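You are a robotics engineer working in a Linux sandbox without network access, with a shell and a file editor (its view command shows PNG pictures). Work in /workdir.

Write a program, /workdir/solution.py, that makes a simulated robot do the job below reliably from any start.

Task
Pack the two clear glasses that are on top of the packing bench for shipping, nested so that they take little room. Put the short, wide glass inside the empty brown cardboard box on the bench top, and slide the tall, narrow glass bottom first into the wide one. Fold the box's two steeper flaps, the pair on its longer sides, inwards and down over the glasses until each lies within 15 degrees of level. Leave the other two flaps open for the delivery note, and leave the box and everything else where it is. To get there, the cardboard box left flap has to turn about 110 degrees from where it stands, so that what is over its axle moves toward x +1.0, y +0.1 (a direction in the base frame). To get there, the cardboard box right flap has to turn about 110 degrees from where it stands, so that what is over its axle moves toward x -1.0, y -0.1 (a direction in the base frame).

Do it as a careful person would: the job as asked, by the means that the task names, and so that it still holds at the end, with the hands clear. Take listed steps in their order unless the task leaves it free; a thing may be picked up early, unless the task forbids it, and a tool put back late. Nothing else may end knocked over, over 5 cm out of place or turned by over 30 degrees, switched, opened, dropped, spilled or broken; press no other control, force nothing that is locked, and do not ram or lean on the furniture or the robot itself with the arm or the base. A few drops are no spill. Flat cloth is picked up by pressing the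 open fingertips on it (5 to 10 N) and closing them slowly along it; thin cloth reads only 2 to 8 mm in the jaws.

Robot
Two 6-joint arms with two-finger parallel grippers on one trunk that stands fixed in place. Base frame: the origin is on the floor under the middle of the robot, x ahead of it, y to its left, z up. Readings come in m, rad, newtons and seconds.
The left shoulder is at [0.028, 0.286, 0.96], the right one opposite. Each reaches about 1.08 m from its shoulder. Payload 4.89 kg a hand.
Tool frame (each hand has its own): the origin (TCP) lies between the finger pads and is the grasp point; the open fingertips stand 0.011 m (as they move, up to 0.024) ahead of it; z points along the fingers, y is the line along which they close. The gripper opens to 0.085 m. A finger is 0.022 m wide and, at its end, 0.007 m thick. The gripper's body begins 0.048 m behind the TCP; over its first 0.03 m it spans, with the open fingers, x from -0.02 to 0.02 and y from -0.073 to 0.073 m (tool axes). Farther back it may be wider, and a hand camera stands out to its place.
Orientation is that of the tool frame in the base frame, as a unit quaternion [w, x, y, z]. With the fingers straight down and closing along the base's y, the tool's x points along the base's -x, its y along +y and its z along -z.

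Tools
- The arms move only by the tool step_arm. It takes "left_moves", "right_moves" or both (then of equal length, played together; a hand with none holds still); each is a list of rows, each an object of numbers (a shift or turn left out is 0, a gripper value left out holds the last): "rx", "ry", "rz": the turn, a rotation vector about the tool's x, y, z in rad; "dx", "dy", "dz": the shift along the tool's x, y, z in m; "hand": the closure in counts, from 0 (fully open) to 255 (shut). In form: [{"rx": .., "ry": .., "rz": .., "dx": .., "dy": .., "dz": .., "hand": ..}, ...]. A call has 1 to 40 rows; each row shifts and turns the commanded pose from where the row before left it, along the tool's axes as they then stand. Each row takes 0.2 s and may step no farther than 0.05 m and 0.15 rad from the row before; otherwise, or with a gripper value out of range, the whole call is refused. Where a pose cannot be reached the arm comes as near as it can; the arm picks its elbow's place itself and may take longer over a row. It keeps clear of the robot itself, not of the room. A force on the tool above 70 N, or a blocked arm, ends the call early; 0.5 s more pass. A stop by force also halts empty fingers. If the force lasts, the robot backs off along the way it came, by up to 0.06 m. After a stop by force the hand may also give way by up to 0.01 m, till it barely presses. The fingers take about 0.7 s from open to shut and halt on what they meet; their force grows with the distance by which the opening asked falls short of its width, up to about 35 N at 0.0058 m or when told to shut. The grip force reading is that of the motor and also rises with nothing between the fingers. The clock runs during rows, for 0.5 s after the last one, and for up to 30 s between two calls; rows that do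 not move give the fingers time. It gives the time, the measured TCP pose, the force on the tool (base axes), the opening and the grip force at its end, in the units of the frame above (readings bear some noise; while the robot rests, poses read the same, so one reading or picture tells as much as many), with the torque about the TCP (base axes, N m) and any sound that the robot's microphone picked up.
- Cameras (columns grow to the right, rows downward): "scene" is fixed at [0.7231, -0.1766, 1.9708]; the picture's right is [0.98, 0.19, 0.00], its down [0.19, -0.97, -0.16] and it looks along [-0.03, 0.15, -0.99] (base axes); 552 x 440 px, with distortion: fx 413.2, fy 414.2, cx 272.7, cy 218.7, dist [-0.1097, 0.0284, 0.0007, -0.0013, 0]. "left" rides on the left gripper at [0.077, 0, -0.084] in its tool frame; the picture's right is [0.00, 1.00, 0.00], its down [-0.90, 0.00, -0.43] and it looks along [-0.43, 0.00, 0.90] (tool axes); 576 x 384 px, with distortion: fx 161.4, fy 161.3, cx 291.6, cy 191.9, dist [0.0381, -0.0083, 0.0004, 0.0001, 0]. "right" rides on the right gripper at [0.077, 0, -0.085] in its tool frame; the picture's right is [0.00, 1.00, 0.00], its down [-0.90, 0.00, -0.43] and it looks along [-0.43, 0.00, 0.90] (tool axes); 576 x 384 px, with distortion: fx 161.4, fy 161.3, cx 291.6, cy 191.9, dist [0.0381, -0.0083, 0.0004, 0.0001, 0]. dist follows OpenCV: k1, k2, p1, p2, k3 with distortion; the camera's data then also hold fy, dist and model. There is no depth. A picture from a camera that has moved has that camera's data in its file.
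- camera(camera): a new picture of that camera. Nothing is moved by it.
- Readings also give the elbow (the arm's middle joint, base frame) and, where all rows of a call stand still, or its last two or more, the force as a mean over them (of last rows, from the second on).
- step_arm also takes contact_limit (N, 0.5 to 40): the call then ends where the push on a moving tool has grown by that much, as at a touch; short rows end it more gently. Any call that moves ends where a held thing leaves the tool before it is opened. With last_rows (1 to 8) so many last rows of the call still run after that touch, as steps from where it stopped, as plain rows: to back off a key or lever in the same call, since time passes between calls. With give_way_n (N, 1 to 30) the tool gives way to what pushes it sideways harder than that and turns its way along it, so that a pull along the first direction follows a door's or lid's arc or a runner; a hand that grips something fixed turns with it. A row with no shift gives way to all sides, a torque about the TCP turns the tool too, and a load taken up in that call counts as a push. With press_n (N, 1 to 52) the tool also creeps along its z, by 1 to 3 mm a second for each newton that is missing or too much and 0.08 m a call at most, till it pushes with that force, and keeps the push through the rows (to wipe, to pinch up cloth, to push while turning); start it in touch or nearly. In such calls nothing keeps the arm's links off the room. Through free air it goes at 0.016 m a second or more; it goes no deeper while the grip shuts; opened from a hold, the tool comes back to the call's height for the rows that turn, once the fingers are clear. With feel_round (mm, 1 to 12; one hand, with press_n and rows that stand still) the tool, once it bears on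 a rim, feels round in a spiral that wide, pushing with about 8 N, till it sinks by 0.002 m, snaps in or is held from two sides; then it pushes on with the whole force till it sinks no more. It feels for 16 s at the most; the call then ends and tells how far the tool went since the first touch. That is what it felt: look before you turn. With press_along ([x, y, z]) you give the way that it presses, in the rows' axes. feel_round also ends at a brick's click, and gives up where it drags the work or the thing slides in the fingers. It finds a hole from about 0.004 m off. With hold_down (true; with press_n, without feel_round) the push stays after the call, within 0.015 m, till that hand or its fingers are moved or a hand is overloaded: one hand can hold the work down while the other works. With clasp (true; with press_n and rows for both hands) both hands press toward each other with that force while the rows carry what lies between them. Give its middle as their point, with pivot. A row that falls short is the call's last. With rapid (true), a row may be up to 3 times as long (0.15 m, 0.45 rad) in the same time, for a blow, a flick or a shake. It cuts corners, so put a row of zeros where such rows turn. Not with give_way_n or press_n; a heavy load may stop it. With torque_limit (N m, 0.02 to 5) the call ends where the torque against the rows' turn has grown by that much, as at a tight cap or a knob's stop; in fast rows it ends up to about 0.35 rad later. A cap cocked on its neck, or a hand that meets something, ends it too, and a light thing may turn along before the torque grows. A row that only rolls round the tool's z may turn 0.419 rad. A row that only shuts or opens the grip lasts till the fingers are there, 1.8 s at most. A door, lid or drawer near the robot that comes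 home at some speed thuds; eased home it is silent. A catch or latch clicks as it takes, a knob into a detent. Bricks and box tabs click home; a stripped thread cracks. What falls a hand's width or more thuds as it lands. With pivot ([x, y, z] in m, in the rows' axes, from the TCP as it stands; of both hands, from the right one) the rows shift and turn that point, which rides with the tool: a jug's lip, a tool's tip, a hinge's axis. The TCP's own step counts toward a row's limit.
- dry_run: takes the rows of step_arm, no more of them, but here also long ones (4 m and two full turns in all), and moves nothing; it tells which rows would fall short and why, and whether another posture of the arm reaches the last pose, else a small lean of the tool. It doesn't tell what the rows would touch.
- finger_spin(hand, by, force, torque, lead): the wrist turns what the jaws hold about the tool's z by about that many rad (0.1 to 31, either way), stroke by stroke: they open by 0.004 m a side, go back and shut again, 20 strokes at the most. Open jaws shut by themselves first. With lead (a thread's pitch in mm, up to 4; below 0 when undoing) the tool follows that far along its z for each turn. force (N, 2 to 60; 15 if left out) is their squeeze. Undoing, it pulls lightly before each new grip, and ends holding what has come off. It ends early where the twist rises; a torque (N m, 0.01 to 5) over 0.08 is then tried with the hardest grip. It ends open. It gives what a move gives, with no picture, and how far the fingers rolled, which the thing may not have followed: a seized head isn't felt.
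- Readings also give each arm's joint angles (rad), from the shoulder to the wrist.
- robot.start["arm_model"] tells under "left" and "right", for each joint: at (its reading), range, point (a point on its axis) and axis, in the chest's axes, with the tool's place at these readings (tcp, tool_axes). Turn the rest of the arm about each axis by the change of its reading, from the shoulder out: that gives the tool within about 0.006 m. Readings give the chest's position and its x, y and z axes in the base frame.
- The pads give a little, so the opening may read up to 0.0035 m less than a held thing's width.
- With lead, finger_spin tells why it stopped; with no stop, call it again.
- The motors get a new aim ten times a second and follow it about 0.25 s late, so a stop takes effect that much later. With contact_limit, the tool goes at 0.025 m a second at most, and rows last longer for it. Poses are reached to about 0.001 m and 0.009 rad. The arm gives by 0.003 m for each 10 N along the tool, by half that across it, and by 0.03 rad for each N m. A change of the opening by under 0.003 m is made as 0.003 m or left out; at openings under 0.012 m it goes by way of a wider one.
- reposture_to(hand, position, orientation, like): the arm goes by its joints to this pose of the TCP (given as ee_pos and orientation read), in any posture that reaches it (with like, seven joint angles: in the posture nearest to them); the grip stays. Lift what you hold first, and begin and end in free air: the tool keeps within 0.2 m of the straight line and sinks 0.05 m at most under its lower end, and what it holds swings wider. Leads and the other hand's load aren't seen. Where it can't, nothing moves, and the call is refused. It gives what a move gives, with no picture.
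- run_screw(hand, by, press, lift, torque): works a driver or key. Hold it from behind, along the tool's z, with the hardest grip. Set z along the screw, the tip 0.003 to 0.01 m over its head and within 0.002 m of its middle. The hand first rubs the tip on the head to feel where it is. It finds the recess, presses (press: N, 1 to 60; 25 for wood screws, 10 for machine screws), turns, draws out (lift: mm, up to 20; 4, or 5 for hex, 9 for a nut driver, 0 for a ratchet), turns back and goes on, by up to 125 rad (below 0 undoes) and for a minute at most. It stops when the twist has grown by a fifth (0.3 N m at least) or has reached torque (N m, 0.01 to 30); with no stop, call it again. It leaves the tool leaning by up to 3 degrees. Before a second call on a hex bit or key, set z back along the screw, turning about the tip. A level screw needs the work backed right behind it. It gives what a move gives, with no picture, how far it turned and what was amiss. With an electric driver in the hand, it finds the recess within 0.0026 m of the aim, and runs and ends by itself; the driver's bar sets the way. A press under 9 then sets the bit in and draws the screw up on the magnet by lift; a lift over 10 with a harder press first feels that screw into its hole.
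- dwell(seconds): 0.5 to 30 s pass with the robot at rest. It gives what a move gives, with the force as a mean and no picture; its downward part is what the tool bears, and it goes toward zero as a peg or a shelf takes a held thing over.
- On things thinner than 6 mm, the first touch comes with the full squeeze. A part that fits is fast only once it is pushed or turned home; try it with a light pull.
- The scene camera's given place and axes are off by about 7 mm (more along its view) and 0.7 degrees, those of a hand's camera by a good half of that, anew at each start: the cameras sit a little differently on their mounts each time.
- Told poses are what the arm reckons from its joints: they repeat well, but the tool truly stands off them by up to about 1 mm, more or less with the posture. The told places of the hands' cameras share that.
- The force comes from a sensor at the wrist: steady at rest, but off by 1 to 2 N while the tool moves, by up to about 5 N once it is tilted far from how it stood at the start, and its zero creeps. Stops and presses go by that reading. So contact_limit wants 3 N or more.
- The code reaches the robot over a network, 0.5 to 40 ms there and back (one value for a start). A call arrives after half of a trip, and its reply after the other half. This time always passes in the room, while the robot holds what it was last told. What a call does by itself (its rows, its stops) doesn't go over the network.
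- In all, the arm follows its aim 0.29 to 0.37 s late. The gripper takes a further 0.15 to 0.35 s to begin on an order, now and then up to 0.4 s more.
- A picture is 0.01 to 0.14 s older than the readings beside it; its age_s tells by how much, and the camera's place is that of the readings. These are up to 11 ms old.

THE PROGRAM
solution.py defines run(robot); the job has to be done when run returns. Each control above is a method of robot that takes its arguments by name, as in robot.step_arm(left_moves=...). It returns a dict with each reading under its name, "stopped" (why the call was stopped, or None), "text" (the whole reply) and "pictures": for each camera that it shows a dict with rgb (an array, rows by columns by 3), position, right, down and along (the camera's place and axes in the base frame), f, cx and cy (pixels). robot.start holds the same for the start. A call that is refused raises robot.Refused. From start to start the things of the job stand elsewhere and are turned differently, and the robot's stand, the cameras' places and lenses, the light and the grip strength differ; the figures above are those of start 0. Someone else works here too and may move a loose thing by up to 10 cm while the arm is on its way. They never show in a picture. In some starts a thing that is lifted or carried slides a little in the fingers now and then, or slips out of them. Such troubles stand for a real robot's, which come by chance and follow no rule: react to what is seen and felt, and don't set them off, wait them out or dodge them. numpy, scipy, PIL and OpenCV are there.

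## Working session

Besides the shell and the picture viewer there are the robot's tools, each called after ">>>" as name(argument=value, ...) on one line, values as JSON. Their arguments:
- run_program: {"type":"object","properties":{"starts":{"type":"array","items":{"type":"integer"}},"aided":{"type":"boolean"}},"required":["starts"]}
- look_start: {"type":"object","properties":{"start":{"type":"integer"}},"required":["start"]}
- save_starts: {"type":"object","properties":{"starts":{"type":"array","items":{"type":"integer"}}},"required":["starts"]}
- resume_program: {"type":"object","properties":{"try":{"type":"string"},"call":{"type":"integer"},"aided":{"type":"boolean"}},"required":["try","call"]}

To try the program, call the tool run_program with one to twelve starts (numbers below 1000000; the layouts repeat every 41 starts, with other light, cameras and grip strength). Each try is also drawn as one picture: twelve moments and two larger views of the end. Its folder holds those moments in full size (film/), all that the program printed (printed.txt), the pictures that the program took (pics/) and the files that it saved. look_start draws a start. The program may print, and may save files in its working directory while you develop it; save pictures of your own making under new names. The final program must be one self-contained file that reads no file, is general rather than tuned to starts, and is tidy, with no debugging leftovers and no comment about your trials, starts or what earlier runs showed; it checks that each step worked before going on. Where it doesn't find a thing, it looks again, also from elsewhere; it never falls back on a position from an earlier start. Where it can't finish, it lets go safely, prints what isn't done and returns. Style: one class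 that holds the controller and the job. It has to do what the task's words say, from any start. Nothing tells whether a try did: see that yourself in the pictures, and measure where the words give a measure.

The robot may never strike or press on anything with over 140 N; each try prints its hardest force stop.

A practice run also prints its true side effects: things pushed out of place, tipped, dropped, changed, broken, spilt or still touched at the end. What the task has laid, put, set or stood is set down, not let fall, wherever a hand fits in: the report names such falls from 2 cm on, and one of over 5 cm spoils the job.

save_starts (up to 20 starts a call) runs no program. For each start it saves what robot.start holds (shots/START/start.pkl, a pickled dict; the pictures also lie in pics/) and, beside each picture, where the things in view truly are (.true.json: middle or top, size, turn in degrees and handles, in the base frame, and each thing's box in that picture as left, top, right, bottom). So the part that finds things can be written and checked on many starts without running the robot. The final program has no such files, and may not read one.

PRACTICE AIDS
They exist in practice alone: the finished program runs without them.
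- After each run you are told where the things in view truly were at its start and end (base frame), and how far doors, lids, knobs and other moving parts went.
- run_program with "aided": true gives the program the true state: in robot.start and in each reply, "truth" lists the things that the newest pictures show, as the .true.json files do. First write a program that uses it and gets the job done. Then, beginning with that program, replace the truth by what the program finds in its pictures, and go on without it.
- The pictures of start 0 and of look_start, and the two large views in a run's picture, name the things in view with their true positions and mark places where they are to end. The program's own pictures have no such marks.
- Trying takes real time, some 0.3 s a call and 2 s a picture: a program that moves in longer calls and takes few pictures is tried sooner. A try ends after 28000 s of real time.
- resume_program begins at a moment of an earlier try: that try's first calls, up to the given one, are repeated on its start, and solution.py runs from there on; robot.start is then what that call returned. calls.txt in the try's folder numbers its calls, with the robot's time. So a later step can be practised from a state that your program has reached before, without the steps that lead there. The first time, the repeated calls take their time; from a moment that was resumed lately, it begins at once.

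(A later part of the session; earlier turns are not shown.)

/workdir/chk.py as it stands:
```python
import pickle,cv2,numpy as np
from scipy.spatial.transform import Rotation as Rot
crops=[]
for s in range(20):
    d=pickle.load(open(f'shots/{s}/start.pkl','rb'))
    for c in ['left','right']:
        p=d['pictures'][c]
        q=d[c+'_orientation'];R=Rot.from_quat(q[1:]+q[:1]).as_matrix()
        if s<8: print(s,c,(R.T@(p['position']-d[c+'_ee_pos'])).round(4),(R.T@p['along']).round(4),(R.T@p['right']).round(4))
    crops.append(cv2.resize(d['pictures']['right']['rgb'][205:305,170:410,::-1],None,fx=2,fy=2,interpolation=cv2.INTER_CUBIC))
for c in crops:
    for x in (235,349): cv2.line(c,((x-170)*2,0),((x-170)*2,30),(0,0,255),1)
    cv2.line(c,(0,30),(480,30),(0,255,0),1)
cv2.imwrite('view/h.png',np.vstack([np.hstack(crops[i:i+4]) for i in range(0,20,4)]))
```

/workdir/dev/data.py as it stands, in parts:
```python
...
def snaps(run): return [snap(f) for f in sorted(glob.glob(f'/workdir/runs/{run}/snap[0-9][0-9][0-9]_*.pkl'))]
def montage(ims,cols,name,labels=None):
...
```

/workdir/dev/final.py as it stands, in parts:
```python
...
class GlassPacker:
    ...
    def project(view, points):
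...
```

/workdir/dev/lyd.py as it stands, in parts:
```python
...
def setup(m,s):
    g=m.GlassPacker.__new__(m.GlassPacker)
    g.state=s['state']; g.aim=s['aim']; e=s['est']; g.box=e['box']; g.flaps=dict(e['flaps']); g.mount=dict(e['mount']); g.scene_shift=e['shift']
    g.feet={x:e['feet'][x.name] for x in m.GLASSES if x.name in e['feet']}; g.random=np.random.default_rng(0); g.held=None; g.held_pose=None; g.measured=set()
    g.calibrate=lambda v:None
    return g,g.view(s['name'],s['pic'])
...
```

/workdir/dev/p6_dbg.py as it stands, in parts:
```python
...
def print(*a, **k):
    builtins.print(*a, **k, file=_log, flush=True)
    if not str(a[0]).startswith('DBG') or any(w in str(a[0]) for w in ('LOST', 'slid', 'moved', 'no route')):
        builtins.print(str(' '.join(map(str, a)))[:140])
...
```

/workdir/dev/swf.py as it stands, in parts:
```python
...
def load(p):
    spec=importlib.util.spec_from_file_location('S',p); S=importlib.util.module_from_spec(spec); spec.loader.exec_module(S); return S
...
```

```bash
cd /workdir; cat dev/p2_kin.py
```

```text
    # ---------------------------------------------------------------- kinematics

    @staticmethod
    def tool_axes(heading, tilt):
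        """Fingers down, closing level, tilted towards the heading, where the camera sits."""
        x = vec(np.cos(tilt) * np.cos(heading), np.cos(tilt) * np.sin(heading), np.sin(tilt))
        z = vec(np.sin(tilt) * np.cos(heading), np.sin(tilt) * np.sin(heading), -np.cos(tilt))
        return np.stack([x, np.cross(z, x), z], -1)

    @staticmethod
    def inverse(hand, position, axes):
        """Joint angles for tool poses, and the reach that is left over."""
        mirror = MIRROR[hand]
        x, z = axes[..., 0] * mirror, axes[..., 2] * mirror
        wrist = position * mirror - TOOL_LENGTH * z - ARM_BASE
        offset = np.minimum(WRIST_OFFSET / np.hypot(wrist[..., 0], wrist[..., 1]), 1)
        pan = np.arctan2(wrist[..., 1], wrist[..., 0]) - np.arcsin(offset)
        ahead, aside = vec(np.cos(pan), np.sin(pan), 0), vec(-np.sin(pan), np.cos(pan), 0)
        link = unit(np.cross(z, aside))
        end = wrist - WRIST_LINK * link
        out, up = dot(end, ahead), end[..., 2]
        span = np.hypot(out, up)
        bend = (span ** 2 - UPPER_ARM ** 2 - FOREARM ** 2) / (2 * UPPER_ARM * FOREARM)
        elbow = np.arccos(np.clip(bend, -1, 1))
        lift = np.arctan2(out, up) - np.arctan2(FOREARM * np.sin(elbow),
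                                                UPPER_ARM + FOREARM * np.cos(elbow))
        pitch = lift + elbow + np.arctan2(link[..., 2], dot(link, ahead))
        swing = np.arccos(np.clip(dot(z, aside), -1, 1))
        roll = np.arctan2(dot(x, np.cross(link, z)), -dot(x, link))
        return vec(pan, lift, elbow, pitch, swing, roll), UPPER_ARM + FOREARM - span

    @staticmethod
    def forward(hand, joints):
        """Tool position and axes, and points along the forearm and the wrist."""
        pan = joints[..., 0]
        lift, elbow, pitch, swing, roll = (joints[..., k, None] for k in range(1, 6))
        ahead, aside = vec(np.cos(pan), np.sin(pan), 0), vec(-np.sin(pan), np.cos(pan), 0)
        knee = ARM_BASE + 0.007 * aside + UPPER_ARM * (np.sin(lift) * ahead + np.cos(lift) * UP)
        end = knee + FOREARM * (np.sin(lift + elbow) * ahead + np.cos(lift + elbow) * UP)
        corner = end + (WRIST_OFFSET - 0.007) * aside
        link = np.cos(lift + elbow - pitch) * ahead - np.sin(lift + elbow - pitch) * UP
        z = np.cos(swing) * aside + np.sin(swing) * np.cross(aside, link)
        x = np.sin(roll) * np.cross(link, z) - np.cos(roll) * link
        position = corner + WRIST_LINK * link + TOOL_LENGTH * z
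        points = ([knee + (end - knee) * share for share in (0.4, 0.55, 0.7, 0.8, 0.9, 1)]
                  + [end + aside * step for step in (-0.018, 0.05, 0.085)]
                  + [corner + link * step for step in (-0.018, 0.015, 0.045, 0.075)])
        mirror = MIRROR[hand]
        x, z = x * mirror, z * mirror
        axes = np.stack([x, np.cross(z, x), z], -1)
        return position * mirror, axes, np.stack(points, -2) * mirror

    @staticmethod
    def fingertip(gap):
        """How far the fingertips stand ahead of the TCP at this opening."""
        return np.sqrt(0.057 ** 2 - (gap / 2 - 0.0057) ** 2) - 0.0325

    @staticmethod
    def upright(tilt):
        """The way up, in the axes of a tool that is tilted this far."""
        return np.array([np.sin(tilt), 0, -np.cos(tilt)])

    def grip_at(self, glass, tilt, share=None):
        """The grip with the pads' middle just under the rim, or at a share of the height."""
        pad = np.array([0, 0, self.fingertip(2 * glass.radius) - 0.017])
        height = glass.height - glass.pad_depth if share is None else share * glass.height
        return Grip(glass, tilt, pad - height * self.upright(tilt))

    def grip_pose(self, grip, foot, heading):
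        """The tool pose at which a gripped glass stands upright on this point."""
        axes = self.tool_axes(heading, grip.tilt)
        return foot - turned(axes, grip.foot), axes

    def lying_grip_pose(self, grip, lying):
        """The tool pose for a grip on a lying glass, given as its x, y and its mouth's heading."""
        x, y, heading = np.moveaxis(lying, -1, 0)
        axes = self.tool_axes(heading + np.pi * (grip.tilt < 0),
                              grip.tilt - np.copysign(np.pi / 2, grip.tilt))
        middle = grip.foot + grip.glass.height / 2 * self.upright(grip.tilt)
        return vec(x, y, BENCH_TOP + grip.glass.radius) - turned(axes, middle), axes

    # ---------------------------------------------------------------- clearance

    def tool_balls(self, gap, grip=None):
        """Balls (x, y, z, radius in tool axes) that fill the hand and its load, pads first."""
        y, tip, shut = gap / 2, self.fingertip(gap), 1 - gap / OPEN_GAP
        if gap == 0:
            balls = [(x, 0, tip - back, 0.0078) for x in (-0.004, 0.004)
                     for back in np.linspace(0.007, 0.034, PAD_BALLS // 2)]
        else:
            balls = [(x, side * (y + 0.004), tip - back, 0.007) for side in SIDES
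                     for x in (-0.005, 0.005) for back in (0.006, 0.019)]
        for side in SIDES:
            balls += [(0, side * (y + 0.007), tip - 0.036, 0.012),
                      (0, side * (y + 0.015), tip - 0.05, 0.017),
                      (0, side * (y / 2 + 0.041 - 0.002 * shut), -0.062 + 0.018 * shut, 0.013),
                      (0, side * (0.058 - 0.006 * shut), -0.084 + 0.021 * shut, 0.014),
                      (0, side * (y / 2 + 0.01), tip / 2 - 0.06, 0.021),
                      (0, side * 0.026, -0.085, 0.024)]
        balls += [(0, 0, -0.09, 0.033), (0.08, -0.008, -0.096, 0.025), (0.08, 0.008, -0.096, 0.025),
                  (0.052, 0, -0.115, 0.018)]
        balls += [(0, 0, z, 0.04) for z in (-0.12, -0.15, -0.18, -0.21, -0.24, -0.262)]
        if grip is not None:
            radius, height = grip.glass.radius, grip.glass.height
            up, across = self.upright(grip.tilt), self.upright(grip.tilt + np.pi / 2)
            balls += [(*(grip.foot + up * rise), radius)
                      for rise in np.linspace(radius, height - radius / 2, 4)]
            for angle in np.arange(10) * np.pi / 5:
                out = (radius - 0.009) * (np.cos(angle) * across + [0, np.sin(angle), 0])
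                balls.append((*(grip.foot + out + 0.008 * up), 0.009))
        return np.array(balls)

    def arm_balls(self, hand, joints, balls):
        """Centres and radii of the balls of hand, wrist and forearm at these joint angles."""
        position, axes, points = self.forward(hand, joints)
        tool = position[..., None, :] + balls[:, :3] @ np.swapaxes(axes, -1, -2)
        radii = np.r_[balls[:, 3], ARM_RADII]
        return np.concatenate([tool, points], -2).astype(np.float32), radii.astype(np.float32)

    @staticmethod
    def box_axes(box):
        yaw = box[..., 2]
        return vec(np.cos(yaw), np.sin(yaw), 0), vec(-np.sin(yaw), np.cos(yaw), 0)

    def box_coordinates(self, points):
        x, y = points[..., 0] - float(self.box[0]), points[..., 1] - float(self.box[1])
        cos, sin = float(np.cos(self.box[2])), float(np.sin(self.box[2]))
        return x * cos + y * sin, y * cos - x * sin, points[..., 2] - BOX_TOP

    @staticmethod
    def board_distance(out, along, rise, angle, length, half_width):
        """Distance to a board that leans outward by an angle from a hinge at the origin."""
        sin, cos = np.sin(angle, dtype=np.float32), np.cos(angle, dtype=np.float32)
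        return beyond(np.abs(out * sin + rise * cos - length / 2) - length / 2,
                      np.abs(along) - half_width, np.abs(out * cos - rise * sin) - 0.002)

    def flap_distance(self, points, side, angle):
        u, v, rise = self.box_coordinates(points)
        return self.board_distance(side * u - HALF_U, v, rise, angle, FLAP_LENGTH, HALF_V)

    def room_distance(self, points, ignore=()):
        """Distance from points to the box, the standing glasses and the room."""
        x, y, z = points[..., 0], points[..., 1], points[..., 2]
        tools_x, tools_y, tools_z = BENCH_TOOLS_CORNER
        distances = [WALL_X - x, beyond(SHELF_CORNER[0] - x, SHELF_CORNER[1] - z),
                     beyond(tools_x - x, tools_y - y, z - tools_z)]
        if self.box is None:
            distances.append(beyond(BENCH_MIDDLE[0] - BENCH_SPAN[0] - x, z - BOX_TOP - FLAP_LENGTH))
        else:
            u, v, rise = self.box_coordinates(points)
            out_u, out_v, wall = np.abs(u) - HALF_U, np.abs(v) - HALF_V, BOX_TOP - BENCH_TOP
            distances += [self.board_distance(out_u, v, rise, np.pi, wall, HALF_V),
                          self.board_distance(out_v, u, rise, np.pi, wall, HALF_U),
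                          self.board_distance(out_v, u, rise - 0.004, SHALLOW, FLAP_LENGTH, HALF_U)]
            distances += [self.flap_distance(points, side, angle)
                          for side, angle in self.flaps.items() if side not in ignore]
        for glass, foot in self.feet.items():
            if glass not in ignore:
                foot_x, foot_y, foot_z = map(float, foot)
                distances.append(beyond(np.hypot(x - foot_x, y - foot_y) - glass.radius,
                                        z - foot_z - glass.height))
        return np.minimum.reduce(distances)

    @staticmethod
    def joint_margin(joints, spare=np.inf):
        """Room to the joints' limits and to the end of the reach, scaled to weigh as metres."""
        room = np.minimum(joints - JOINT_LOW, JOINT_HIGH - joints).min(-1)
        return np.minimum(0.25 * (room - 0.03), 3 * (spare - 0.002))

    def clearance(self, hand, joints, balls, ignore=()):
        """The least room round hand and arm. If need be, the forearm may brush a flap's edge."""
        centres, radii = self.arm_balls(hand, joints, balls)
        room = self.room_distance(centres, ignore) - radii
        forearm = np.isclose(radii, FOREARM_RADIUS)
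        return np.where(forearm, np.maximum(room, TIGHT + room / 4), room).min(-1)

    # ---------------------------------------------------------------- planning

    def search(self, cost, seeds, spread, rounds=12, count=200, keep=10, shrink=0.75):
        """Minimise a vectorised cost by varying the best candidates ever more finely."""
        pool, costs = seeds, cost(seeds)
        for step in range(rounds):
            best = np.argsort(costs)[:keep]
            pool, costs = pool[best], costs[best]
            noise = self.random.standard_normal((count, pool.shape[1]))
            noise *= self.random.uniform(0.2, 1, (count, 1)) * spread * shrink ** step
            trials = pool[self.random.integers(len(pool), size=count)] + noise
            pool, costs = np.vstack([pool, trials]), np.r_[costs, cost(trials)]
        return pool[costs.argmin()], costs.min()

    def stroke_margin(self, hand, grip, positions, axes, rise=HOVER):
        """The least room that hand, arm and glass have on their way straight down to each pose."""
        ignore = GLASSES if rise > HOVER else (grip.glass,)
        balls = self.tool_balls(OPEN_GAP, grip)
        margin = np.full(positions.shape[:-1], np.inf)
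        for height in np.linspace(rise, 0, 3):
            joints, spare = self.inverse(hand, positions + height * UP, axes)
            margin = np.minimum(margin, self.joint_margin(joints, spare))
            live = margin > -TIGHT
            clear = self.clearance(hand, joints[live], balls, ignore)
            margin[live] = np.minimum(margin[live], clear)
        return self.capped(margin)

    def stances(self, hand, grips, feet, rise=HOVER):
        """For each foot point and grip: the best margin of a vertical stroke, and its heading."""
        margins = np.empty((len(feet), len(grips), len(HEADINGS)))
        for index, grip in enumerate(grips):
            positions, axes = self.grip_pose(grip, feet[:, None], HEADINGS)
            awkwardness = 0.004 * abs(grip.tilt - 0.25)
            margins[:, index] = self.stroke_margin(hand, grip, positions, axes, rise) - awkwardness
        return margins.max(-1), HEADINGS[margins.argmax(-1)]

    @staticmethod
    def capped(margin):
        return np.minimum(margin, AMPLE + 0.1 * (margin - AMPLE))

    def route(self, hand, goal, gap):
        """Dense joint angles from the present aim to a goal and their clearances, or None."""
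        start = self.inverse(hand, *self.aim[hand])[0]
        balls = self.tool_balls(gap, self.held)
        ends, radii = self.arm_balls(hand, np.array([start, goal]), balls)
        end_low = (ends[..., 2] - radii).min(-1)
        end_places, end_axes, _ = self.forward(hand, np.array([start, goal]))

        def spread_out(vias, steps):
            vias = vias.reshape(len(vias), -1, 6)
            knots = np.concatenate([np.tile(start, (len(vias), 1, 1)), vias,
                                    np.tile(goal, (len(vias), 1, 1))], 1)
            at = np.linspace(0, knots.shape[1] - 1, steps * (knots.shape[1] - 1) + 1)
            weights = np.maximum(1 - np.abs(at[:, None] - np.arange(knots.shape[1])), 0)
            return weights @ knots

        def assess(paths):
            position, axes, _ = self.forward(hand, paths)
            centres, radii = self.arm_balls(hand, paths, balls)
            clear = (self.room_distance(centres) - radii).min(-1)
            away = np.linalg.norm(position[..., None, :2] - end_places[:, :2], axis=-1)
            floor = np.minimum(CLUTTER_TOP, (end_low - 0.035 + away).min(-1))
            clear = np.minimum(clear, (centres[..., 2] - radii).min(-1) - floor)
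            return np.minimum(clear, self.joint_margin(paths) + 0.01), position, axes

        def cost(vias):
            paths = spread_out(vias, 10)
            clear, position, axes = assess(paths)
            strides = np.linalg.norm(np.diff(position, axis=1), axis=-1)
            worry = (np.maximum(0.045 - clear, 0) / 0.03) ** 4
            worry += 20 * np.maximum(0.2 - paths[..., 2], 0) / 0.2
            if self.held is not None:
                worry += 20 * np.maximum(0.93 - axes[..., 2, :] @ end_axes[1, 2], 0)
            length = np.linalg.norm(np.diff(paths, axis=1), axis=-1).sum(-1)
            return (((strides + 0.004) * (worry[:, 1:] + worry[:, :-1])).sum(-1)
                    + 3 * (strides ** 2).sum(-1) + 0.03 * length)

        spread = np.tile([0.1, 0.12, 0.2, 0.2, 0.15, 0.3], 3)
        for attempt in range(3):
            count = 300 * (attempt + 1)
            shares = np.sort(self.random.uniform(-0.4, 1.4, (count, 3, 1)).clip(0, 1), 1)
            raised = self.random.uniform(0, 0.55, (count, 3, 1)) * [0, -1, 0, -0.6, 0, 0]
            drawn_in = self.random.uniform(0, 0.5, (count, 3, 1)) * [0, -0.5, 1, 0.5, 0, 0]
            seeds = (start + shares * (goal - start) + raised + drawn_in).reshape(count, -1)
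            seeds[0] = np.linspace(start, goal, 5)[1:-1].ravel()
            vias, _ = self.search(cost, seeds, spread, rounds=16 + 6 * attempt, count=110,
                                  keep=6, shrink=0.91)
            path = spread_out(vias[None], 60)[0]
            clear = assess(path[None])[0][0]
            wanted = min(clear[0] - 0.004, clear[-1] - 0.004, ROOMY if attempt == 0 else 2 * TIGHT)
            if clear.min() >= wanted:
                return path, clear
        return None

    def box_spots(self):
        """Foot points on the floor of the box, and how far each is from its middle."""
        u, v = grid(np.linspace(-0.048, 0.048, 13), np.linspace(-0.066, 0.066, 17)).T
        across, along = self.box_axes(self.box)
        feet = [*self.box[:2], BOX_FLOOR] + u[:, None] * across + v[:, None] * along
        return feet, np.hypot(u, v)

    def targets(self, hand, grips):
        """Where the gripped glass can be put in the box: feet, margins and headings."""
        if grips[0].glass is TALL:
            feet = self.feet[WIDE][None] + NESTED_RISE * UP
            return (feet, *self.stances(hand, grips, feet, self.nesting_rise()))
        feet, off_centre = self.box_spots()
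        margins, headings = self.stances(hand, grips, feet)
        live = margins.max(-1) > max(0, margins.max() - 0.015)
        nesting = np.zeros(len(feet))
        nesting[live] = self.stances(hand, [self.grip_at(TALL, tilt) for tilt in NESTING_TILTS],
                                     feet[live] + NESTED_RISE * UP, self.nesting_rise())[0].max(-1)
        margins = np.minimum(margins, nesting[:, None] + 0.003) - 0.03 * off_centre[:, None]
        return feet, margins, headings

    @staticmethod
    def nesting_rise():
        return WIDE.height - NESTED_RISE + 0.018

    def plan_transfer(self, glass):
        """Hand, grip and heading to take a glass with, and a spot to set it down on the way.

        The spot is None where one grip serves both to take the glass and to pack it.
        """
        grips = [self.grip_at(glass, tilt) for tilt in TILTS]
        picks, headings = np.swapaxes([self.stances(hand, grips, self.feet[glass][None])
                                       for hand in HANDS], 0, 1)[:, :, 0]
        picks = np.minimum(picks, np.where(TILTS < LOW_CAMERA, TIGHT, np.inf))
        puts = np.array([self.targets(hand, grips)[1].max(0) for hand in HANDS])
        values, relayed = np.minimum(picks, puts), None
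        if values.max() < min(ROOMY, puts.max()) - 0.004:
            spots = self.free_spots(glass)
            stances = np.array([self.stances(hand, grips, spots)[0] for hand in HANDS])
            onward = np.minimum(stances, puts[:, None]).max((0, 2))
            way = np.linalg.norm(spots - self.feet[glass], axis=1)
            via = np.minimum(stances, onward[:, None]) - 0.005 * way[:, None]
            better = np.minimum(picks + 0.008, via.max(1)) + 0.1 * np.minimum(picks, AMPLE)
            if better.max() > values.max() + 0.006:
                values, relayed = better, spots[via.argmax(1)]
        best = np.unravel_index(values.argmax(), values.shape)
        print('DBG transfer', glass.name, HANDS[best[0]], 'tilt', np.degrees(TILTS[best[1]]).round(), 'value', values.max().round(4), 'pick', picks[best].round(4), 'relay', None if relayed is None else relayed[best])
        if min(values[best], picks[best]) < -TIGHT:
            raise RuntimeError(f"no hand has room to move the {glass.name}")
        spot = None if relayed is None else relayed[best]
        return HANDS[best[0]], grips[best[1]], headings[best], spot

    def free_spots(self, glass):
        """The spots on the bench that are clear of the box and of the other glass."""
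        room = self.room_distance(self.spots + 0.05 * UP, (glass,))
        return self.spots[room > min(0.06, room.max() - 0.01)]

    def fold_poses(self, side, shapes, angles):
        """Tool poses that keep the shut fingers on a flap's outer face as it passes the angles.

        A shape holds three knots: the fingertip's place along and from the hinge, the
        fingers' lean towards x and y, and the camera's heading.
        """
        at = 2 * (angles[0] - angles) / (angles[0] - angles[-1])
        weights = np.maximum(1 - np.abs(at[:, None] - np.arange(3)), 0)
        blended = weights @ shapes.reshape(-1, 3, 5)
        along, reach, lean_x, lean_y, heading = np.moveaxis(blended, -1, 0)
        lean = Rotation.from_rotvec(vec(lean_y, -lean_x, 0).reshape(-1, 3)).as_matrix()
        axes = lean.reshape(*along.shape, 3, 3) @ self.tool_axes(heading, 0.0)
        across, hinge = self.box_axes(self.box)
        sin, cos = np.sin(angles)[:, None], np.cos(angles)[:, None]
        radial, normal = side * sin * across + cos * UP, side * cos * across - sin * UP
        tip = np.array([0, 0, self.fingertip(0) - 0.007])
        pads = self.tool_balls(0)[:PAD_BALLS]
        offsets = (pads[:, :3] - tip) @ np.swapaxes(axes, -1, -2)
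        off_edge = beyond(reach[..., None] + dot(offsets, radial[:, None]) - FLAP_LENGTH,
                          np.abs(along[..., None] + offsets @ hinge) - FLAP_HALF_WIDTH)
        bulge = np.sqrt(np.maximum(pads[:, 3] ** 2 - off_edge ** 2, 0))
        stand_off = bulge - dot(offsets, normal[:, None])
        stand_off = np.where(off_edge < pads[:, 3], stand_off, 0).max(-1) + 0.002
        contact = ([*self.box[:2], BOX_TOP] + side * HALF_U * across + along[..., None] * hinge
                   + reach[..., None] * radial + stand_off[..., None] * normal)
        inset = np.minimum.reduce([FLAP_LENGTH - reach, reach - 0.05,
                                   FLAP_HALF_WIDTH - np.abs(along)])
        return contact - turned(axes, tip), axes, inset, dot(axes[..., 2], normal)

    def plan_fold(self, hand, side):
        """The best stroke of this hand for folding a flap: its margin, positions and axes."""
        first = self.flaps[side] + np.radians(8)
        angles = np.linspace(first, FOLDED, 13)
        balls = self.tool_balls(0)
        folded = [-side] if self.flaps[-side] < FOLDED_ENOUGH else []
        allowance = np.where(np.arange(len(balls) + len(ARM_RADII)) < FINGER_BALLS, 0.014, 0.004)

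        def margins(shapes):
            position, axes, inset, hooking = self.fold_poses(side, shapes, angles)
            joints, spare = self.inverse(hand, position, axes)
            centres, radii = self.arm_balls(hand, joints, balls)
            own = self.flap_distance(centres, side, angles[:, None])
            for other in folded:
                own = np.minimum(own, self.flap_distance(centres, other, FOLDED))
            own += allowance - radii
            rest = self.room_distance(centres, (side, *folded)) - radii
            entry = (self.flap_distance(centres[:, :1], side, self.flaps[side]) - radii).min(-1)
            rest = np.minimum(rest, 3 * (entry[..., None] - TIGHT))
            jump = np.abs(np.diff(joints, axis=1, prepend=joints[:, :1])).max(-1)
            return np.minimum.reduce([rest.min(-1), own[..., PAD_BALLS:].min(-1), inset,
                                      0.06 * (0.9 - hooking), 0.1 * (0.6 - jump),
                                      self.joint_margin(joints, spare)])

        def cost(shapes):
            margin = self.capped(margins(shapes))
            turning = np.abs(np.diff(shapes.reshape(-1, 3, 5)[..., 2:], axis=1)).sum((1, 2))
            leaning = np.abs(shapes.reshape(-1, 3, 5)[..., 2:4]).mean((1, 2))
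            return -margin.min(-1) - 0.3 * margin.mean(-1) + 0.0005 * turning + 0.001 * leaning

        knots = self.random.uniform([-0.11, 0.08, -0.3, -0.9, -np.pi],
                                    [0.11, 0.11, 1.0, 0.9, np.pi], (1500, 5))
        seeds = np.tile(knots, 3) * np.r_[np.ones(5), 0.8, 1, 0.8, 0.8, 1, 0.6, 0.9, 0.7, 0.6, 1]
        shape, _ = self.search(cost, seeds, np.tile([0.02, 0.008, 0.15, 0.15, 0.3], 3),
                               rounds=30, count=150, keep=12, shrink=0.93)
        position, axes, _, _ = self.fold_poses(side, shape[None], np.linspace(first, FOLDED, 39))
        return margins(shape[None]).min(), position[0], axes[0]
```

```bash
cd /workdir; cat dev/p3_move.py dev/p6_dbg.py dev/p7_resume.py dev/mk.sh dev/mkr.sh dev/fin.sh dev/lyd.py dev/offl.py dev/data.py dev/chk.py; ls runs | tail -30
```

```text
    # ---------------------------------------------------------------- motion

    def measured_pose(self, hand):
        w, x, y, z = self.state[hand + "_orientation"]
        return np.array(self.state[hand + "_ee_pos"]), Rotation.from_quat([x, y, z, w]).as_matrix()

    def gap(self, hand):
        gap = self.state[hand + "_finger_gap"]
        return 0 if gap < 0.005 else min(gap, OPEN_GAP)

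    def send(self, hand, poses, **options):
        """Step through the poses, one row each; False if the robot stopped on the way."""
        for first in range(0, len(poses), 40):
            position, axes = self.aim[hand]
            rows = []
            for next_position, next_axes in poses[first:first + 40]:
                step = (*(next_position - position) @ axes,
                        *Rotation.from_matrix(axes.T @ next_axes).as_rotvec())
                rows.append(dict(zip(("dx", "dy", "dz", "rx", "ry", "rz"), map(float, step))))
                position, axes = next_position, next_axes
            self.state = self.robot.step_arm(**{hand + "_moves": rows}, **options)
            read_position, read_axes = self.measured_pose(hand)
            shift = read_position - position
            turn = Rotation.from_matrix(axes.T @ read_axes).as_rotvec()
            astray = np.linalg.norm(shift) > 0.005 or np.linalg.norm(turn) > 0.03
            print('DBG   send', hand, len(rows), 't', self.state['t'], (shift * 1e3).round(1), (turn * 1e3).round(1), self.state[hand + '_ft_force'], self.state[hand + '_finger_gap'], (self.state['stopped'] or '')[:110], [l for l in self.state['text'].split('\n') if 'sound' in l or 'heard' in l or 'short' in l])
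            # Readings are noisy, so the aim only leans towards them unless the arm fell behind.
            position = position + shift * (1 if astray or self.state["stopped"] else 0.3)
            turn *= 1 if np.linalg.norm(turn) > 0.012 else 0.2
            self.aim[hand] = position, axes @ Rotation.from_rotvec(turn).as_matrix()
            if astray or self.state["stopped"]:
                return False
        return True

    def slide(self, hand, goal, step=0.01, **options):
        """Move the tool along a straight line without turning it, and come to rest."""
        position, axes = self.aim[hand]
        points = np.linspace(position, goal, int(np.linalg.norm(goal - position) / step) + 2)
        return self.send(hand, [(point, axes) for point in (*points[1:], goal)], **options)

    def rise(self, hand, height):
        """Lift the tool straight up, as far as the arm reaches and has room."""
        position, axes = self.aim[hand]
        goals = position + np.linspace(0, height, 12)[:, None] * UP
        joints, spare = self.inverse(hand, goals, axes)
        clear = self.clearance(hand, joints, self.tool_balls(self.gap(hand), self.held), GLASSES)
        free = np.cumprod((spare > 0.002) & (clear > min(clear[0] - 0.004, 0)))
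        return self.slide(hand, goals[max(free.sum() - 1, 0)])

    def follow(self, hand, path, clear):
        """Follow dense joint angles, the more slowly the nearer things are, and come to rest."""
        positions, axes, _ = self.forward(hand, path)
        pace = np.clip(0.6 * clear[1:], 0.01, 0.03 if self.held else 0.04)
        turns = Rotation.from_matrix(np.swapaxes(axes[:-1], 1, 2) @ axes[1:]).magnitude()
        rows = np.r_[0, np.cumsum(np.maximum.reduce(
            [np.linalg.norm(np.diff(positions, axis=0), axis=1) / pace, turns / 0.11,
             np.abs(np.diff(path, axis=0)).max(1) / 0.12]) + 1e-9)]
        marks = np.r_[np.linspace(0, rows[-1], int(rows[-1]) + 2)[1:], rows[-1]]
        joints = vec(*(np.interp(marks, rows, angles) for angles in path.T))
        return self.send(hand, list(zip(*self.forward(hand, joints)[:2])))

    def travel(self, hand, goal, look_before=None):
        """Go to joint angles round all obstacles; False if that didn't come off.

        With look_before, pause that far from the goal and go on only if nothing has moved.
        """
        found = self.route(hand, goal, self.gap(hand))
        if found is None:
            print('DBG no route')
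            return False
        path, clear = found
        print('DBG  route', hand, 'clear', (clear[[0, clear.argmin(), -1]] * 1e3).round(1))
        if look_before is not None:
            positions = self.forward(hand, path)[0]
            far = np.flatnonzero(np.linalg.norm(positions - positions[-1], axis=1) > look_before)
            pause = far[-1] if len(far) else 0
            if pause > 0 and not self.follow(hand, path[:pause + 1], clear[:pause + 1]):
                return False
            if self.glance(hand):
                return False
            path, clear = path[pause:], clear[pause:]
        return self.follow(hand, path, clear)

    def set_fingers(self, hand, closure):
        self.state = self.robot.step_arm(**{hand + "_moves": [{"hand": closure}]})

    def is_parked(self, hand):
        return np.abs(self.inverse(hand, *self.aim[hand])[0] - PARKED)[:5].max() < 0.05

    def park(self, hand):
        """Swing an arm out to its side, clear of the other arm and of the scene camera's view."""
        for _ in range(4):
            if self.is_parked(hand):
                return
            roll = self.inverse(hand, *self.aim[hand])[0][5]
            self.travel(hand, np.r_[PARKED[:5], np.clip(roll, -2.6, 2.6)])
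        raise RuntimeError(f"the {hand} arm finds no way back to its side")

    def make_way(self, hand):
        self.park(HANDS[hand == HANDS[0]])



import builtins, pickle as _pickle
_log = open('log.txt', 'w')
def print(*a, **k):
    builtins.print(*a, **k, file=_log, flush=True)
    if not str(a[0]).startswith('DBG') or any(w in str(a[0]) for w in ('LOST', 'slid', 'moved', 'no route')):
        builtins.print(str(' '.join(map(str, a)))[:140])
def _look(self, camera):
    import sys
    reply = self.robot.camera(camera=camera)
    self.count = getattr(self, 'count', 0) + 1
    pic = dict(reply['pictures'][camera]); pic['rgb'] = cv2.imencode('.png', pic['rgb'])[1]
    tag = sys._getframe(1).f_code.co_name + '<' + sys._getframe(2).f_code.co_name
    _pickle.dump(dict(name=camera, pic=pic, truth=reply.get('truth'), state={k: v for k, v in self.state.items() if k != 'pictures'}, aim=self.aim,
                     held=None if self.held is None else (self.held.glass.name, self.held.tilt, self.held.foot), tag=tag,
                     est=dict(box=self.box, flaps=self.flaps, feet={g.name: f for g, f in self.feet.items()}, mount=self.mount, shift=self.scene_shift)), open(f'snap{self.count:03d}_{camera}.pkl', 'wb'))
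    print('DBG   look', self.count, camera, tag)
    return self.view(camera, reply['pictures'][camera])
GlassPacker.look = _look


def run(robot):
    """Resume just after a slip: restore what the program knew, then go on with the job."""
    import json
    folder, number, box, hand, name, feet = SETUP
    g = GlassPacker(robot)
    g.box = np.array([*box[:2], (np.radians(box[2]) + np.pi / 2) % np.pi - np.pi / 2])
    pic = json.load(open(f'/workdir/runs/{folder}/pics/{number}_scene.json'))
    pic['rgb'] = cv2.imread(f'/workdir/runs/{folder}/pics/{number}_scene.png')[..., ::-1].copy()
    for k in ('position', 'right', 'down', 'along'): pic[k] = np.array(pic[k], float)
    aim = dict(g.aim); g.aim = {h: g.forward(h, PARKED)[:2] for h in HANDS}
    g.scene_shift = (g.box - g.fit_box(g.view('scene', pic), g.box)) * [1, 1, 0]
    g.first_scene = g.view('scene', pic)
    g.feet = {G: np.array(f) for G, f in zip(GLASSES, feet)}
    g.map_bench(g.first_scene); g.aim = aim
    glass = GLASSES[name]; g.forget(glass)
    for G, f in g.feet.items():
        if g.in_box(f): g.boxed.add(G); g.measured.add(G)
    g.held = g.grip_at(glass, np.arccos(-g.aim[hand][1][2, 2]))
    g.state = dict(g.state); g.state.setdefault('pictures', {})
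    for h in HANDS:
        if h not in g.state['pictures']: g.state['pictures'][h] = robot.camera(camera=h)['pictures'][h]
    def first():
        del g.locate_glasses, g.locate_box
    g.locate_box = lambda: g.note_slip(hand)
    g.locate_glasses = first
    g.run()
cd /workdir/dev; cat p1_head.py p2_kin.py p3_move.py p4_see.py p5_job.py p6_dbg.py > ../solution.py; python3 -m pyflakes ../solution.py 2>/dev/null; python3 -c "compile(open('/workdir/solution.py').read(),'s','exec')"
cd /workdir/dev; sh mk.sh; cat p7_resume.py >> ../solution.py
case $1 in
217) echo "SETUP=('030_start217','009',(.775,.139,136),'right',0,([.951,-.29,.82],[.667,-.303,.82]))";;
218) echo "SETUP=('030_start218','007',(.82,.189,-139),'left',0,([.915,-.114,.82],[.95,-.381,.82]))";;
*) echo "SETUP=$1";;
esac >> ../solution.py
cd /workdir/dev; cat p1_head.py p2_kin.py p3_move.py p4_see.py p5_job.py | grep -v DBG > final.py; python3 -m pyflakes final.py 2>/dev/null; python3 -c "compile(open('/workdir/dev/final.py').read(),'s','exec')"; wc -l final.py
from data import *
from offl import load
import re,types
def dataset():
    D=[]
    for r in sorted(glob.glob('/workdir/runs/01[34]_*')):
        heads=[]
        for l in open(r+'/log.txt'):
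            m=re.match(r'DBG laid (\d+) (\w+ glass) \[(.*?)\]',l)
            if m: heads.append((int(m[1]),float(m[3].split(',')[2])))
        if not heads:
            n=0
            for l in open(r+'/log.txt'):
                m=re.match(r'DBG   look (\d+)',l)
                if m: n=int(m[1])
                m=re.match(r'laid \[(.*?)\]',l)
                if m: heads.append((n,float(m[1].split()[2])))
        S=snaps(os.path.basename(r))
        for n,h in heads:
            for k in (n-1,n,n+1,n+2):
                if k>len(S): continue
                s=S[k-1]
                for name in ('tea glass','drinking glass'):
                    t=s['T'].get(name)
                    if t and t['centre'][2]<(.862 if name[0]=='t' else .855) and s['held'] is None:
                        y=np.radians(t['yaw']+90); y+=np.pi*(np.cos(y-h)<0)
                        if abs(np.sin(y-h))>.3: y=h
                        D.append(dict(s=s,name=name,pose=np.r_[t['centre'][:2],y],kind=['after','scene','pause','hover'][k-n+1],run=os.path.basename(r),k=k))
    return D
def setup(m,s):
    g=m.GlassPacker.__new__(m.GlassPacker)
    g.state=s['state']; g.aim=s['aim']; e=s['est']; g.box=e['box']; g.flaps=dict(e['flaps']); g.mount=dict(e['mount']); g.scene_shift=e['shift']
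    g.feet={x:e['feet'][x.name] for x in m.GLASSES if x.name in e['feet']}; g.random=np.random.default_rng(0); g.held=None; g.held_pose=None; g.measured=set()
    g.calibrate=lambda v:None
    return g,g.view(s['name'],s['pic'])
if __name__=='__main__':
    D=dataset(); print(len(D)); 
    m=load(('p1_head','p2_kin','p3_move','p4_see'))
    ims=[]
    for d in D:
        if d['kind']!='scene': continue
        g,v=setup(m,d['s']); x,y=g.project(v,np.r_[d['pose'][:2],.852]); x,y=int(x),int(y)
        im=cv2.copyMakeBorder(d['s']['pic']['rgb'],40,40,40,40,0)[y:y+80,x:x+80]
        ims.append(cv2.resize(im,None,fx=2.4,fy=2.4,interpolation=cv2.INTER_CUBIC))
    montage(ims,7,'m')
import pickle,json,time,sys,types
import numpy as np
def load(parts=('p1_head','p2_kin'),extra=''):
    src=''.join(open(f'/workdir/dev/{p}.py').read() for p in parts)+extra
    m=types.ModuleType('m'); exec(compile(src,'sol','exec'),m.__dict__); return m
MP='''    def measured_pose(self, hand):
        w, x, y, z = self.state[hand + "_orientation"]
        return np.array(self.state[hand + "_ee_pos"]), Rotation.from_quat([x, y, z, w]).as_matrix()
'''
def truth(s):
    T={}
    for c in ['scene','left','right']:
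        for t in json.load(open(f'/workdir/shots/{s}/pics/000_{c}.true.json'))['things']: T.setdefault(t['name'],t)
    return T
def packer(m,s,settruth=True):
    r=types.SimpleNamespace(start=pickle.load(open(f'/workdir/shots/{s}/start.pkl','rb')))
    g=m.GlassPacker(r); T=truth(s)
    if settruth:
        b=T['cardboard box']; g.box=np.array([*b['centre'][:2],np.radians(b['yaw'])])
        g.feet={m.WIDE:np.array([*T['tea glass']['centre'][:2],.82]),m.TALL:np.array([*T['drinking glass']['centre'][:2],.82])}
    return g
import pickle,glob,cv2,numpy as np,json,os
def snap(f):
    d=pickle.load(open(f,'rb')); d['pic']['rgb']=cv2.imdecode(d['pic']['rgb'],1); d['file']=f
    for k in ('position','right','down','along'): d['pic'][k]=np.array(d['pic'][k],float)
    d['T']={t['name']:t for t in (d['truth'] or [])}
    return d
def snaps(run): return [snap(f) for f in sorted(glob.glob(f'/workdir/runs/{run}/snap[0-9][0-9][0-9]_*.pkl'))]
def montage(ims,cols,name,labels=None):
    h=max(i.shape[0] for i in ims); w=max(i.shape[1] for i in ims)
    rows=(len(ims)+cols-1)//cols; M=np.zeros((rows*h,cols*w,3),np.uint8)
    for k,i in enumerate(ims):
        i=np.ascontiguousarray(i if i.ndim==3 else np.dstack([i]*3)).astype(np.uint8)
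        if labels: cv2.putText(i,str(labels[k]),(3,13),0,.45,(0,255,255),1)
        M[k//cols*h:k//cols*h+i.shape[0],k%cols*w:k%cols*w+i.shape[1]]=i
    cv2.imwrite(f'/workdir/view/{name}.png',M[...,::-1])
"""Final-build runs: montage of the last close look, and the sequence of hand pictures."""
import sys
from data import *
ims=[];labs=[]
for r in sorted(glob.glob('/workdir/runs/'+sys.argv[1]+'_*'),key=lambda r:int(r.split('start')[1])):
    fs=sorted(glob.glob(r+'/pics/*_left.json')+glob.glob(r+'/pics/*_right.json')); last=None; seq=''; prev=0
    for f in fs:
        n=int(os.path.basename(f)[:3])
        if not n: continue
        single=not os.path.exists(f'{r}/pics/{n+1:03d}_scene.png')
        if single: last=f
        c='L' if 'left.json' in f else 'R'
        seq+=('' if n-prev<1 else '')+(c if single else c.lower()); prev=n
    im=cv2.imread(last[:-4]+'png')[...,::-1]
    c=im[110:330,170:410].astype(float); c=np.clip(c*(112/max(c.mean(),1)),0,255).astype(np.uint8)
    ims.append(cv2.resize(c,None,fx=1.4,fy=1.4,interpolation=cv2.INTER_CUBIC)); labs.append(f"{r.split('start')[1]} {os.path.basename(last)[:3]}")
    print(r.split('start')[1],seq)
montage(ims,4,'m',labs)
026_start245
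027_start205
027_start206
027_start207
027_start208
027_start209
027_start210
027_start211
027_start212
027_start213
027_start214
027_start215
027_start216
028_start205
029_start205
030_start217
030_start218
030_start219
030_start220
030_start221
030_start246
030_start251
030_start279
030_start282
030_start287
030_start328
030_start369
031_start217
032_start217
033_start218
```

```bash
cd /workdir/dev; python3 chk.py 030; cat ../runs/033_start218/log.txt | cut -c1-170 | head -70; ls ../runs/033_start218 ../runs/032_start217
```

```text
217 RrRRRRrRRRRLLL
218 RRrRRrrRlLLLLlLRRLLL
219 RrRRrrRrRRrrRrrrr
220 RrRRrrRrRRrrRRrrRrrrr
221 RrRRrrRrRRrrRrrrr
246 RrRRrrRlLLllLrRRrrRlLLllLLllLllll
251 RrRRrrRlLLllLlLLllLllll
279 RRRrRRrrRlLLllLLlllLrRRrrRlLLllLllll
282 RRRrRRrrRlLLllLlLLlllLllll
287 RrRRrrRlLLllLrRRrrRlLLllLllll
328 RRRrRRrrRlLLllLrRRrrrrRlLLllLllll
369 RrRRrrRlLLllLrRRrrRlLLlllLllll
DBG    box scene 161 0.65 [0.8273 0.1841 0.7046]
DBG LOST short wide glass [ 0.70561767 -0.08244822  1.05610462]
DBG   send left 5 t 89.2 [-0.4 -0.1 -0.1] [0. 0. 0.] [0.2, 0.0, -0.3] 0.0  []
DBG   look 1 left measure<note_slip
DBG    glass left short 0.02 0.06 [ 0.6789 -0.0943  0.82  ]
DBG   send left 5 t 93.0 [-0.2 -0.2  0.2] [0. 0. 0.] [0.1, -0.1, 0.2] 0.0852  []
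DBG   look 2 left measure<note_slip
DBG    glass left short 0.02 0.05 [ 0.7134 -0.0722  0.82  ]
DBG   send left 5 t 94.8 [ 0.2 -0.1  0.3] [0. 0. 0.] [0.1, -0.3, -0.1] 0.0852  []
DBG   look 3 left measure<note_slip
DBG   look 4 scene measure<note_slip
DBG    glass left short 0.02 0.06 [ 0.7078 -0.0669  0.82  ]
DBG    glass scene short 0.02 0.15 [ 0.7094 -0.1033  0.82  ]
DBG    glass scene short 0.12 0.34 [0.6338 0.0335 0.82  ]
DBG    glass left short 0.12 0.23 [0.6315 0.0246 0.82  ]
DBG LOST sight short wide glass
DBG  route left clear [ 67.2  67.2 115. ]
DBG   send left 20 t 100.2 [ 0.2 -0.3 -0.4] [ 2.  -0.2 -3. ] [0.0, 0.1, 0.1] 0.0852  []
DBG   look 5 scene tour<locate_fallen
DBG    lying scene 0.37 [0.8771 0.4055 2.3987]
DBG    glass scene short 0.28 0.31 [1.0811 0.3553 0.82  ]
DBG rescue [-0.96  0.8 ] left 0.0106
DBG  route left clear [115.1  27.5  27.5]
DBG   send left 39 t 110.1 [-0.5 -0.3  0.7] [0.9 3.4 2.4] [0.3, 0.5, 1.1] 0.0852  []
DBG   look 6 left rescue<pack
DBG    lying left 0.08 [0.8772 0.4249 2.1743]
DBG  route left clear [ 27.2  27.2 115. ]
DBG   send left 22 t 115.7 [ 0.6  0.1 -0.1] [-1.3  3.5  1. ] [0.0, -0.3, 0.1] 0.0852  []
DBG   look 7 scene tour<locate_glasses
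DBG    glass scene short 0.28 0.31 [0.6336 0.1454 0.82  ]
DBG  route right clear [115.2 105.  105. ]
DBG   send right 34 t 123.7 [-0.  -0.1 -0.4] [ 3.7 -1.7 -0.6] [0.4, 0.3, -0.9] 0.0852  []
DBG   look 8 right tour<locate_glasses
DBG    glass right short 0.28 0.31 [0.6201 0.0584 0.82  ]
DBG  route right clear [104.9  47.3  47.3]
DBG   send right 8 t 126.6 [-0.2 -0.7 -0.2] [-2.1  2.3  0.6] [0.1, 1.3, -1.1] 0.0852  []
DBG   look 9 right tour<locate_glasses
DBG    glass right short 0.28 0.32 [ 0.6261 -0.0327  0.82  ]
DBG  route right clear [ 47.3  47.3 115. ]
DBG   send right 15 t 130.8 [-0.3  0.1  0.1] [ 5.2 -1.3  0.8] [0.0, -0.1, -0.4] 0.0852  []
DBG  route left clear [114.9  66.   66. ]
DBG   send left 40 t 139.8 [ 0.4  0.1 -0.3] [-1.4  2.3  1. ] [0.5, 0.1, 0.1] 0.0852  []
DBG   send left 16 t 143.7 [-0.2 -0.2 -0.5] [ 2.1 -3.   2. ] [0.3, 0.0, 0.3] 0.0852  []
DBG   look 10 left tour<locate_glasses
DBG    glass left short 0.28 0.26 [0.6679 0.3742 0.82  ]
DBG  route left clear [ 66.   66.  126.5]
DBG   send left 40 t 153.0 [ 0.6  0.9 -0.3] [-3.  -0.9 -2.1] [0.2, 0.5, 0.5] 0.0852  []
DBG   send left 10 t 155.7 [ 0.3  0.4 -0.5] [-0.3 -1.1 -1.1] [0.2, 0.5, 1.1] 0.0852  []
DBG   look 11 left tour<locate_glasses
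DBG    glass left short 0.28 0.39 [0.6168 0.4037 0.82  ]
DBG  route left clear [126.3 126.3 170.4]
DBG   send left 7 t 158.5 [ 0.1  0.5 -0.4] [-6.6 -0.5 -1.4] [0.7, -0.1, 0.7] 0.0852  []
DBG   look 12 left tour<locate_glasses
DBG    glass left short 0.28 0.39 [1.1131 0.5116 0.82  ]
DBG    glass scene short 0.28 0.31 [0.6336 0.1454 0.82  ]
Stopped because a glass can't be seen standing anywhere. Not done: packing the glasses, folding the near flap, folding the far flap, moving the hands clear.
DBG  route left clear [170.3 115.  115. ]
DBG   send left 10 t 161.9 [ 0.1 -0.4 -0.1] [0.5 3.4 0.8] [0.0, -0.4, -0.2] 0.0852  []
../runs/032_start217:
calls.txt
film
film.png
log.txt
pics
printed.txt
snap001_right.pkl
snap002_right.pkl
snap003_right.pkl
snap004_scene.pkl
snap005_scene.pkl
snap006_right.pkl
snap007_right.pkl
snap008_scene.pkl
snap009_right.pkl
snap010_right.pkl
snap011_right.pkl
snap012_left.pkl
snap013_left.pkl
snap014_left.pkl
solution.py

../runs/033_start218:
calls.txt
film
film.png
log.txt
pics
printed.txt
snap001_left.pkl
snap002_left.pkl
snap003_left.pkl
snap004_scene.pkl
snap005_scene.pkl
snap006_left.pkl
snap007_scene.pkl
snap008_right.pkl
snap009_right.pkl
snap010_left.pkl
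snap011_left.pkl
snap012_left.pkl
solution.py
```

View /workdir/view/m.png

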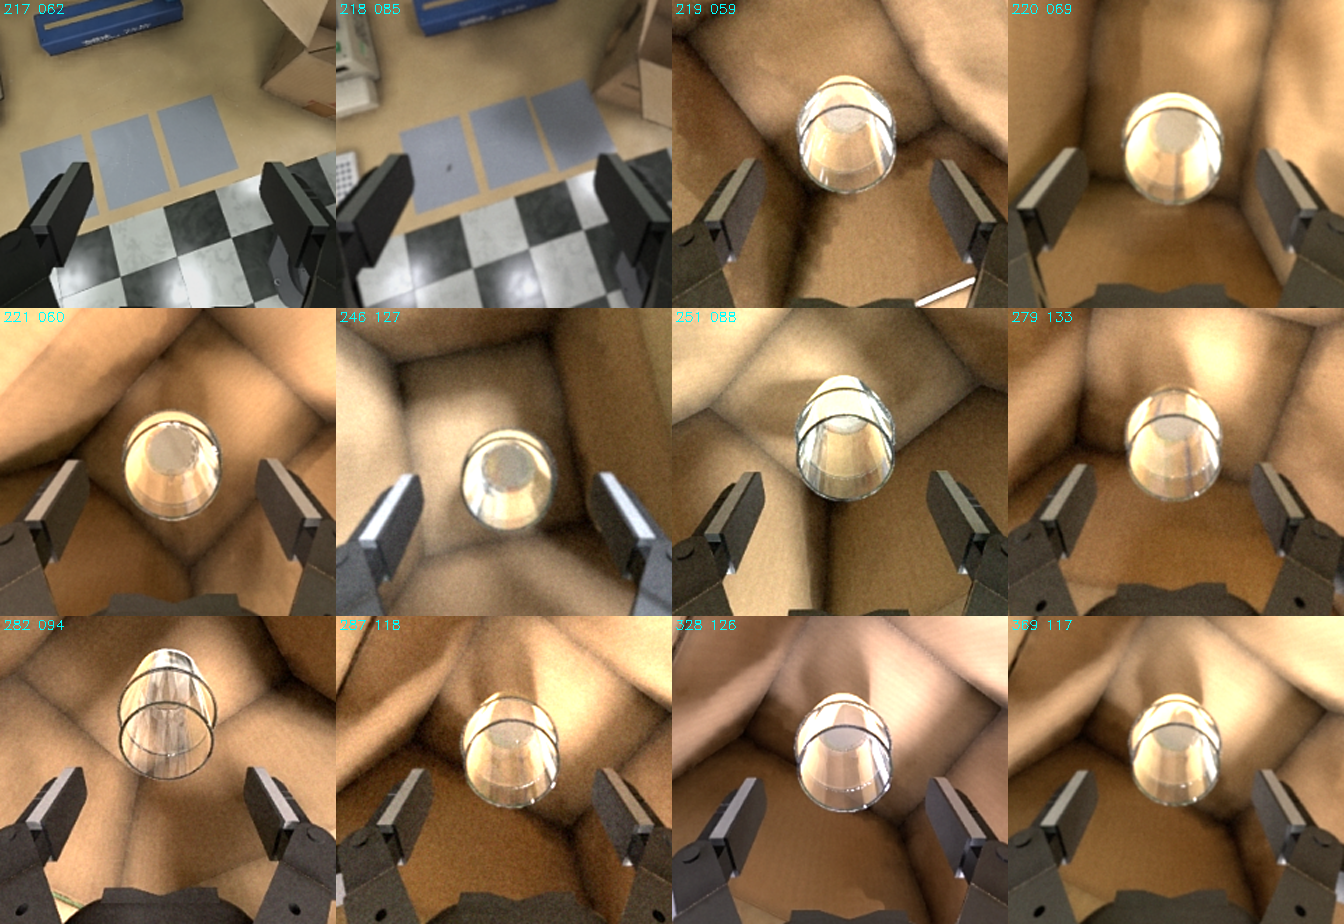

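```bash
cd /workdir/dev; cat > r1.py <<'E'
from lyd import *
m=load(('p1_head','p2_kin','p3_move','p4_see'))
import sys
S=snaps(sys.argv[1]); ims=[];labs=[]
for k in map(int,sys.argv[2:]):
    s=S[k-1]; g,v=setup(m,s); im=s['pic']['rgb'].copy()
    t=s['T'].get('tea glass')
    if t:
        x,y=g.project(v,np.array(t['centre'])); cv2.circle(im,(int(x),int(y)),40 if s['name']!='scene' else 28,(255,0,0),1); print(k,t)
    ims.append(im); labs.append(f"{k} {s['tag']}")
montage(ims,2,'m',labs)
E
python3 r1.py 033_start218 1 3 5 8 9 10 | cut -c1-250; cat ../runs/030_start218/calls.txt | sed -n 30,44p | cut -c1-200
```

```text
1 {'name': 'tea glass', 'centre': [0.825, 0.019, 0.857], 'size': [0.08, 0.078, 0.092], 'yaw': 136.0, 'tilt': 87, 'foot_top_z': [0.799, 0.915]}
3 {'name': 'tea glass', 'centre': [0.825, 0.019, 0.857], 'size': [0.08, 0.078, 0.092], 'yaw': 136.0, 'tilt': 87, 'foot_top_z': [0.799, 0.915]}
5 {'name': 'tea glass', 'centre': [0.825, 0.019, 0.857], 'size': [0.08, 0.078, 0.092], 'yaw': 136.0, 'tilt': 87, 'foot_top_z': [0.799, 0.915]}
8 {'name': 'tea glass', 'centre': [0.825, 0.019, 0.857], 'size': [0.08, 0.078, 0.092], 'yaw': 136.0, 'tilt': 87, 'foot_top_z': [0.799, 0.915]}
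9 {'name': 'tea glass', 'centre': [0.825, 0.019, 0.857], 'size': [0.08, 0.078, 0.092], 'yaw': 136.0, 'tilt': 87, 'foot_top_z': [0.799, 0.915]}
10 {'name': 'tea glass', 'centre': [0.825, 0.019, 0.857], 'size': [0.08, 0.078, 0.092], 'yaw': 136.0, 'tilt': 87, 'foot_top_z': [0.799, 0.915]}
30 64.3 s step_arm
31 73.1 s step_arm
32 73.1 s camera
33 73.2 s camera
34 75.3 s step_arm
35 75.3 s camera
36 77.0 s step_arm
37 79.9 s step_arm
38 81.8 s step_arm
39 81.8 s camera
40 83.9 s step_arm
41 87.2 s step_arm
42 88.9 s step_arm
43 90.8 s step_arm
44 90.8 s camera
```

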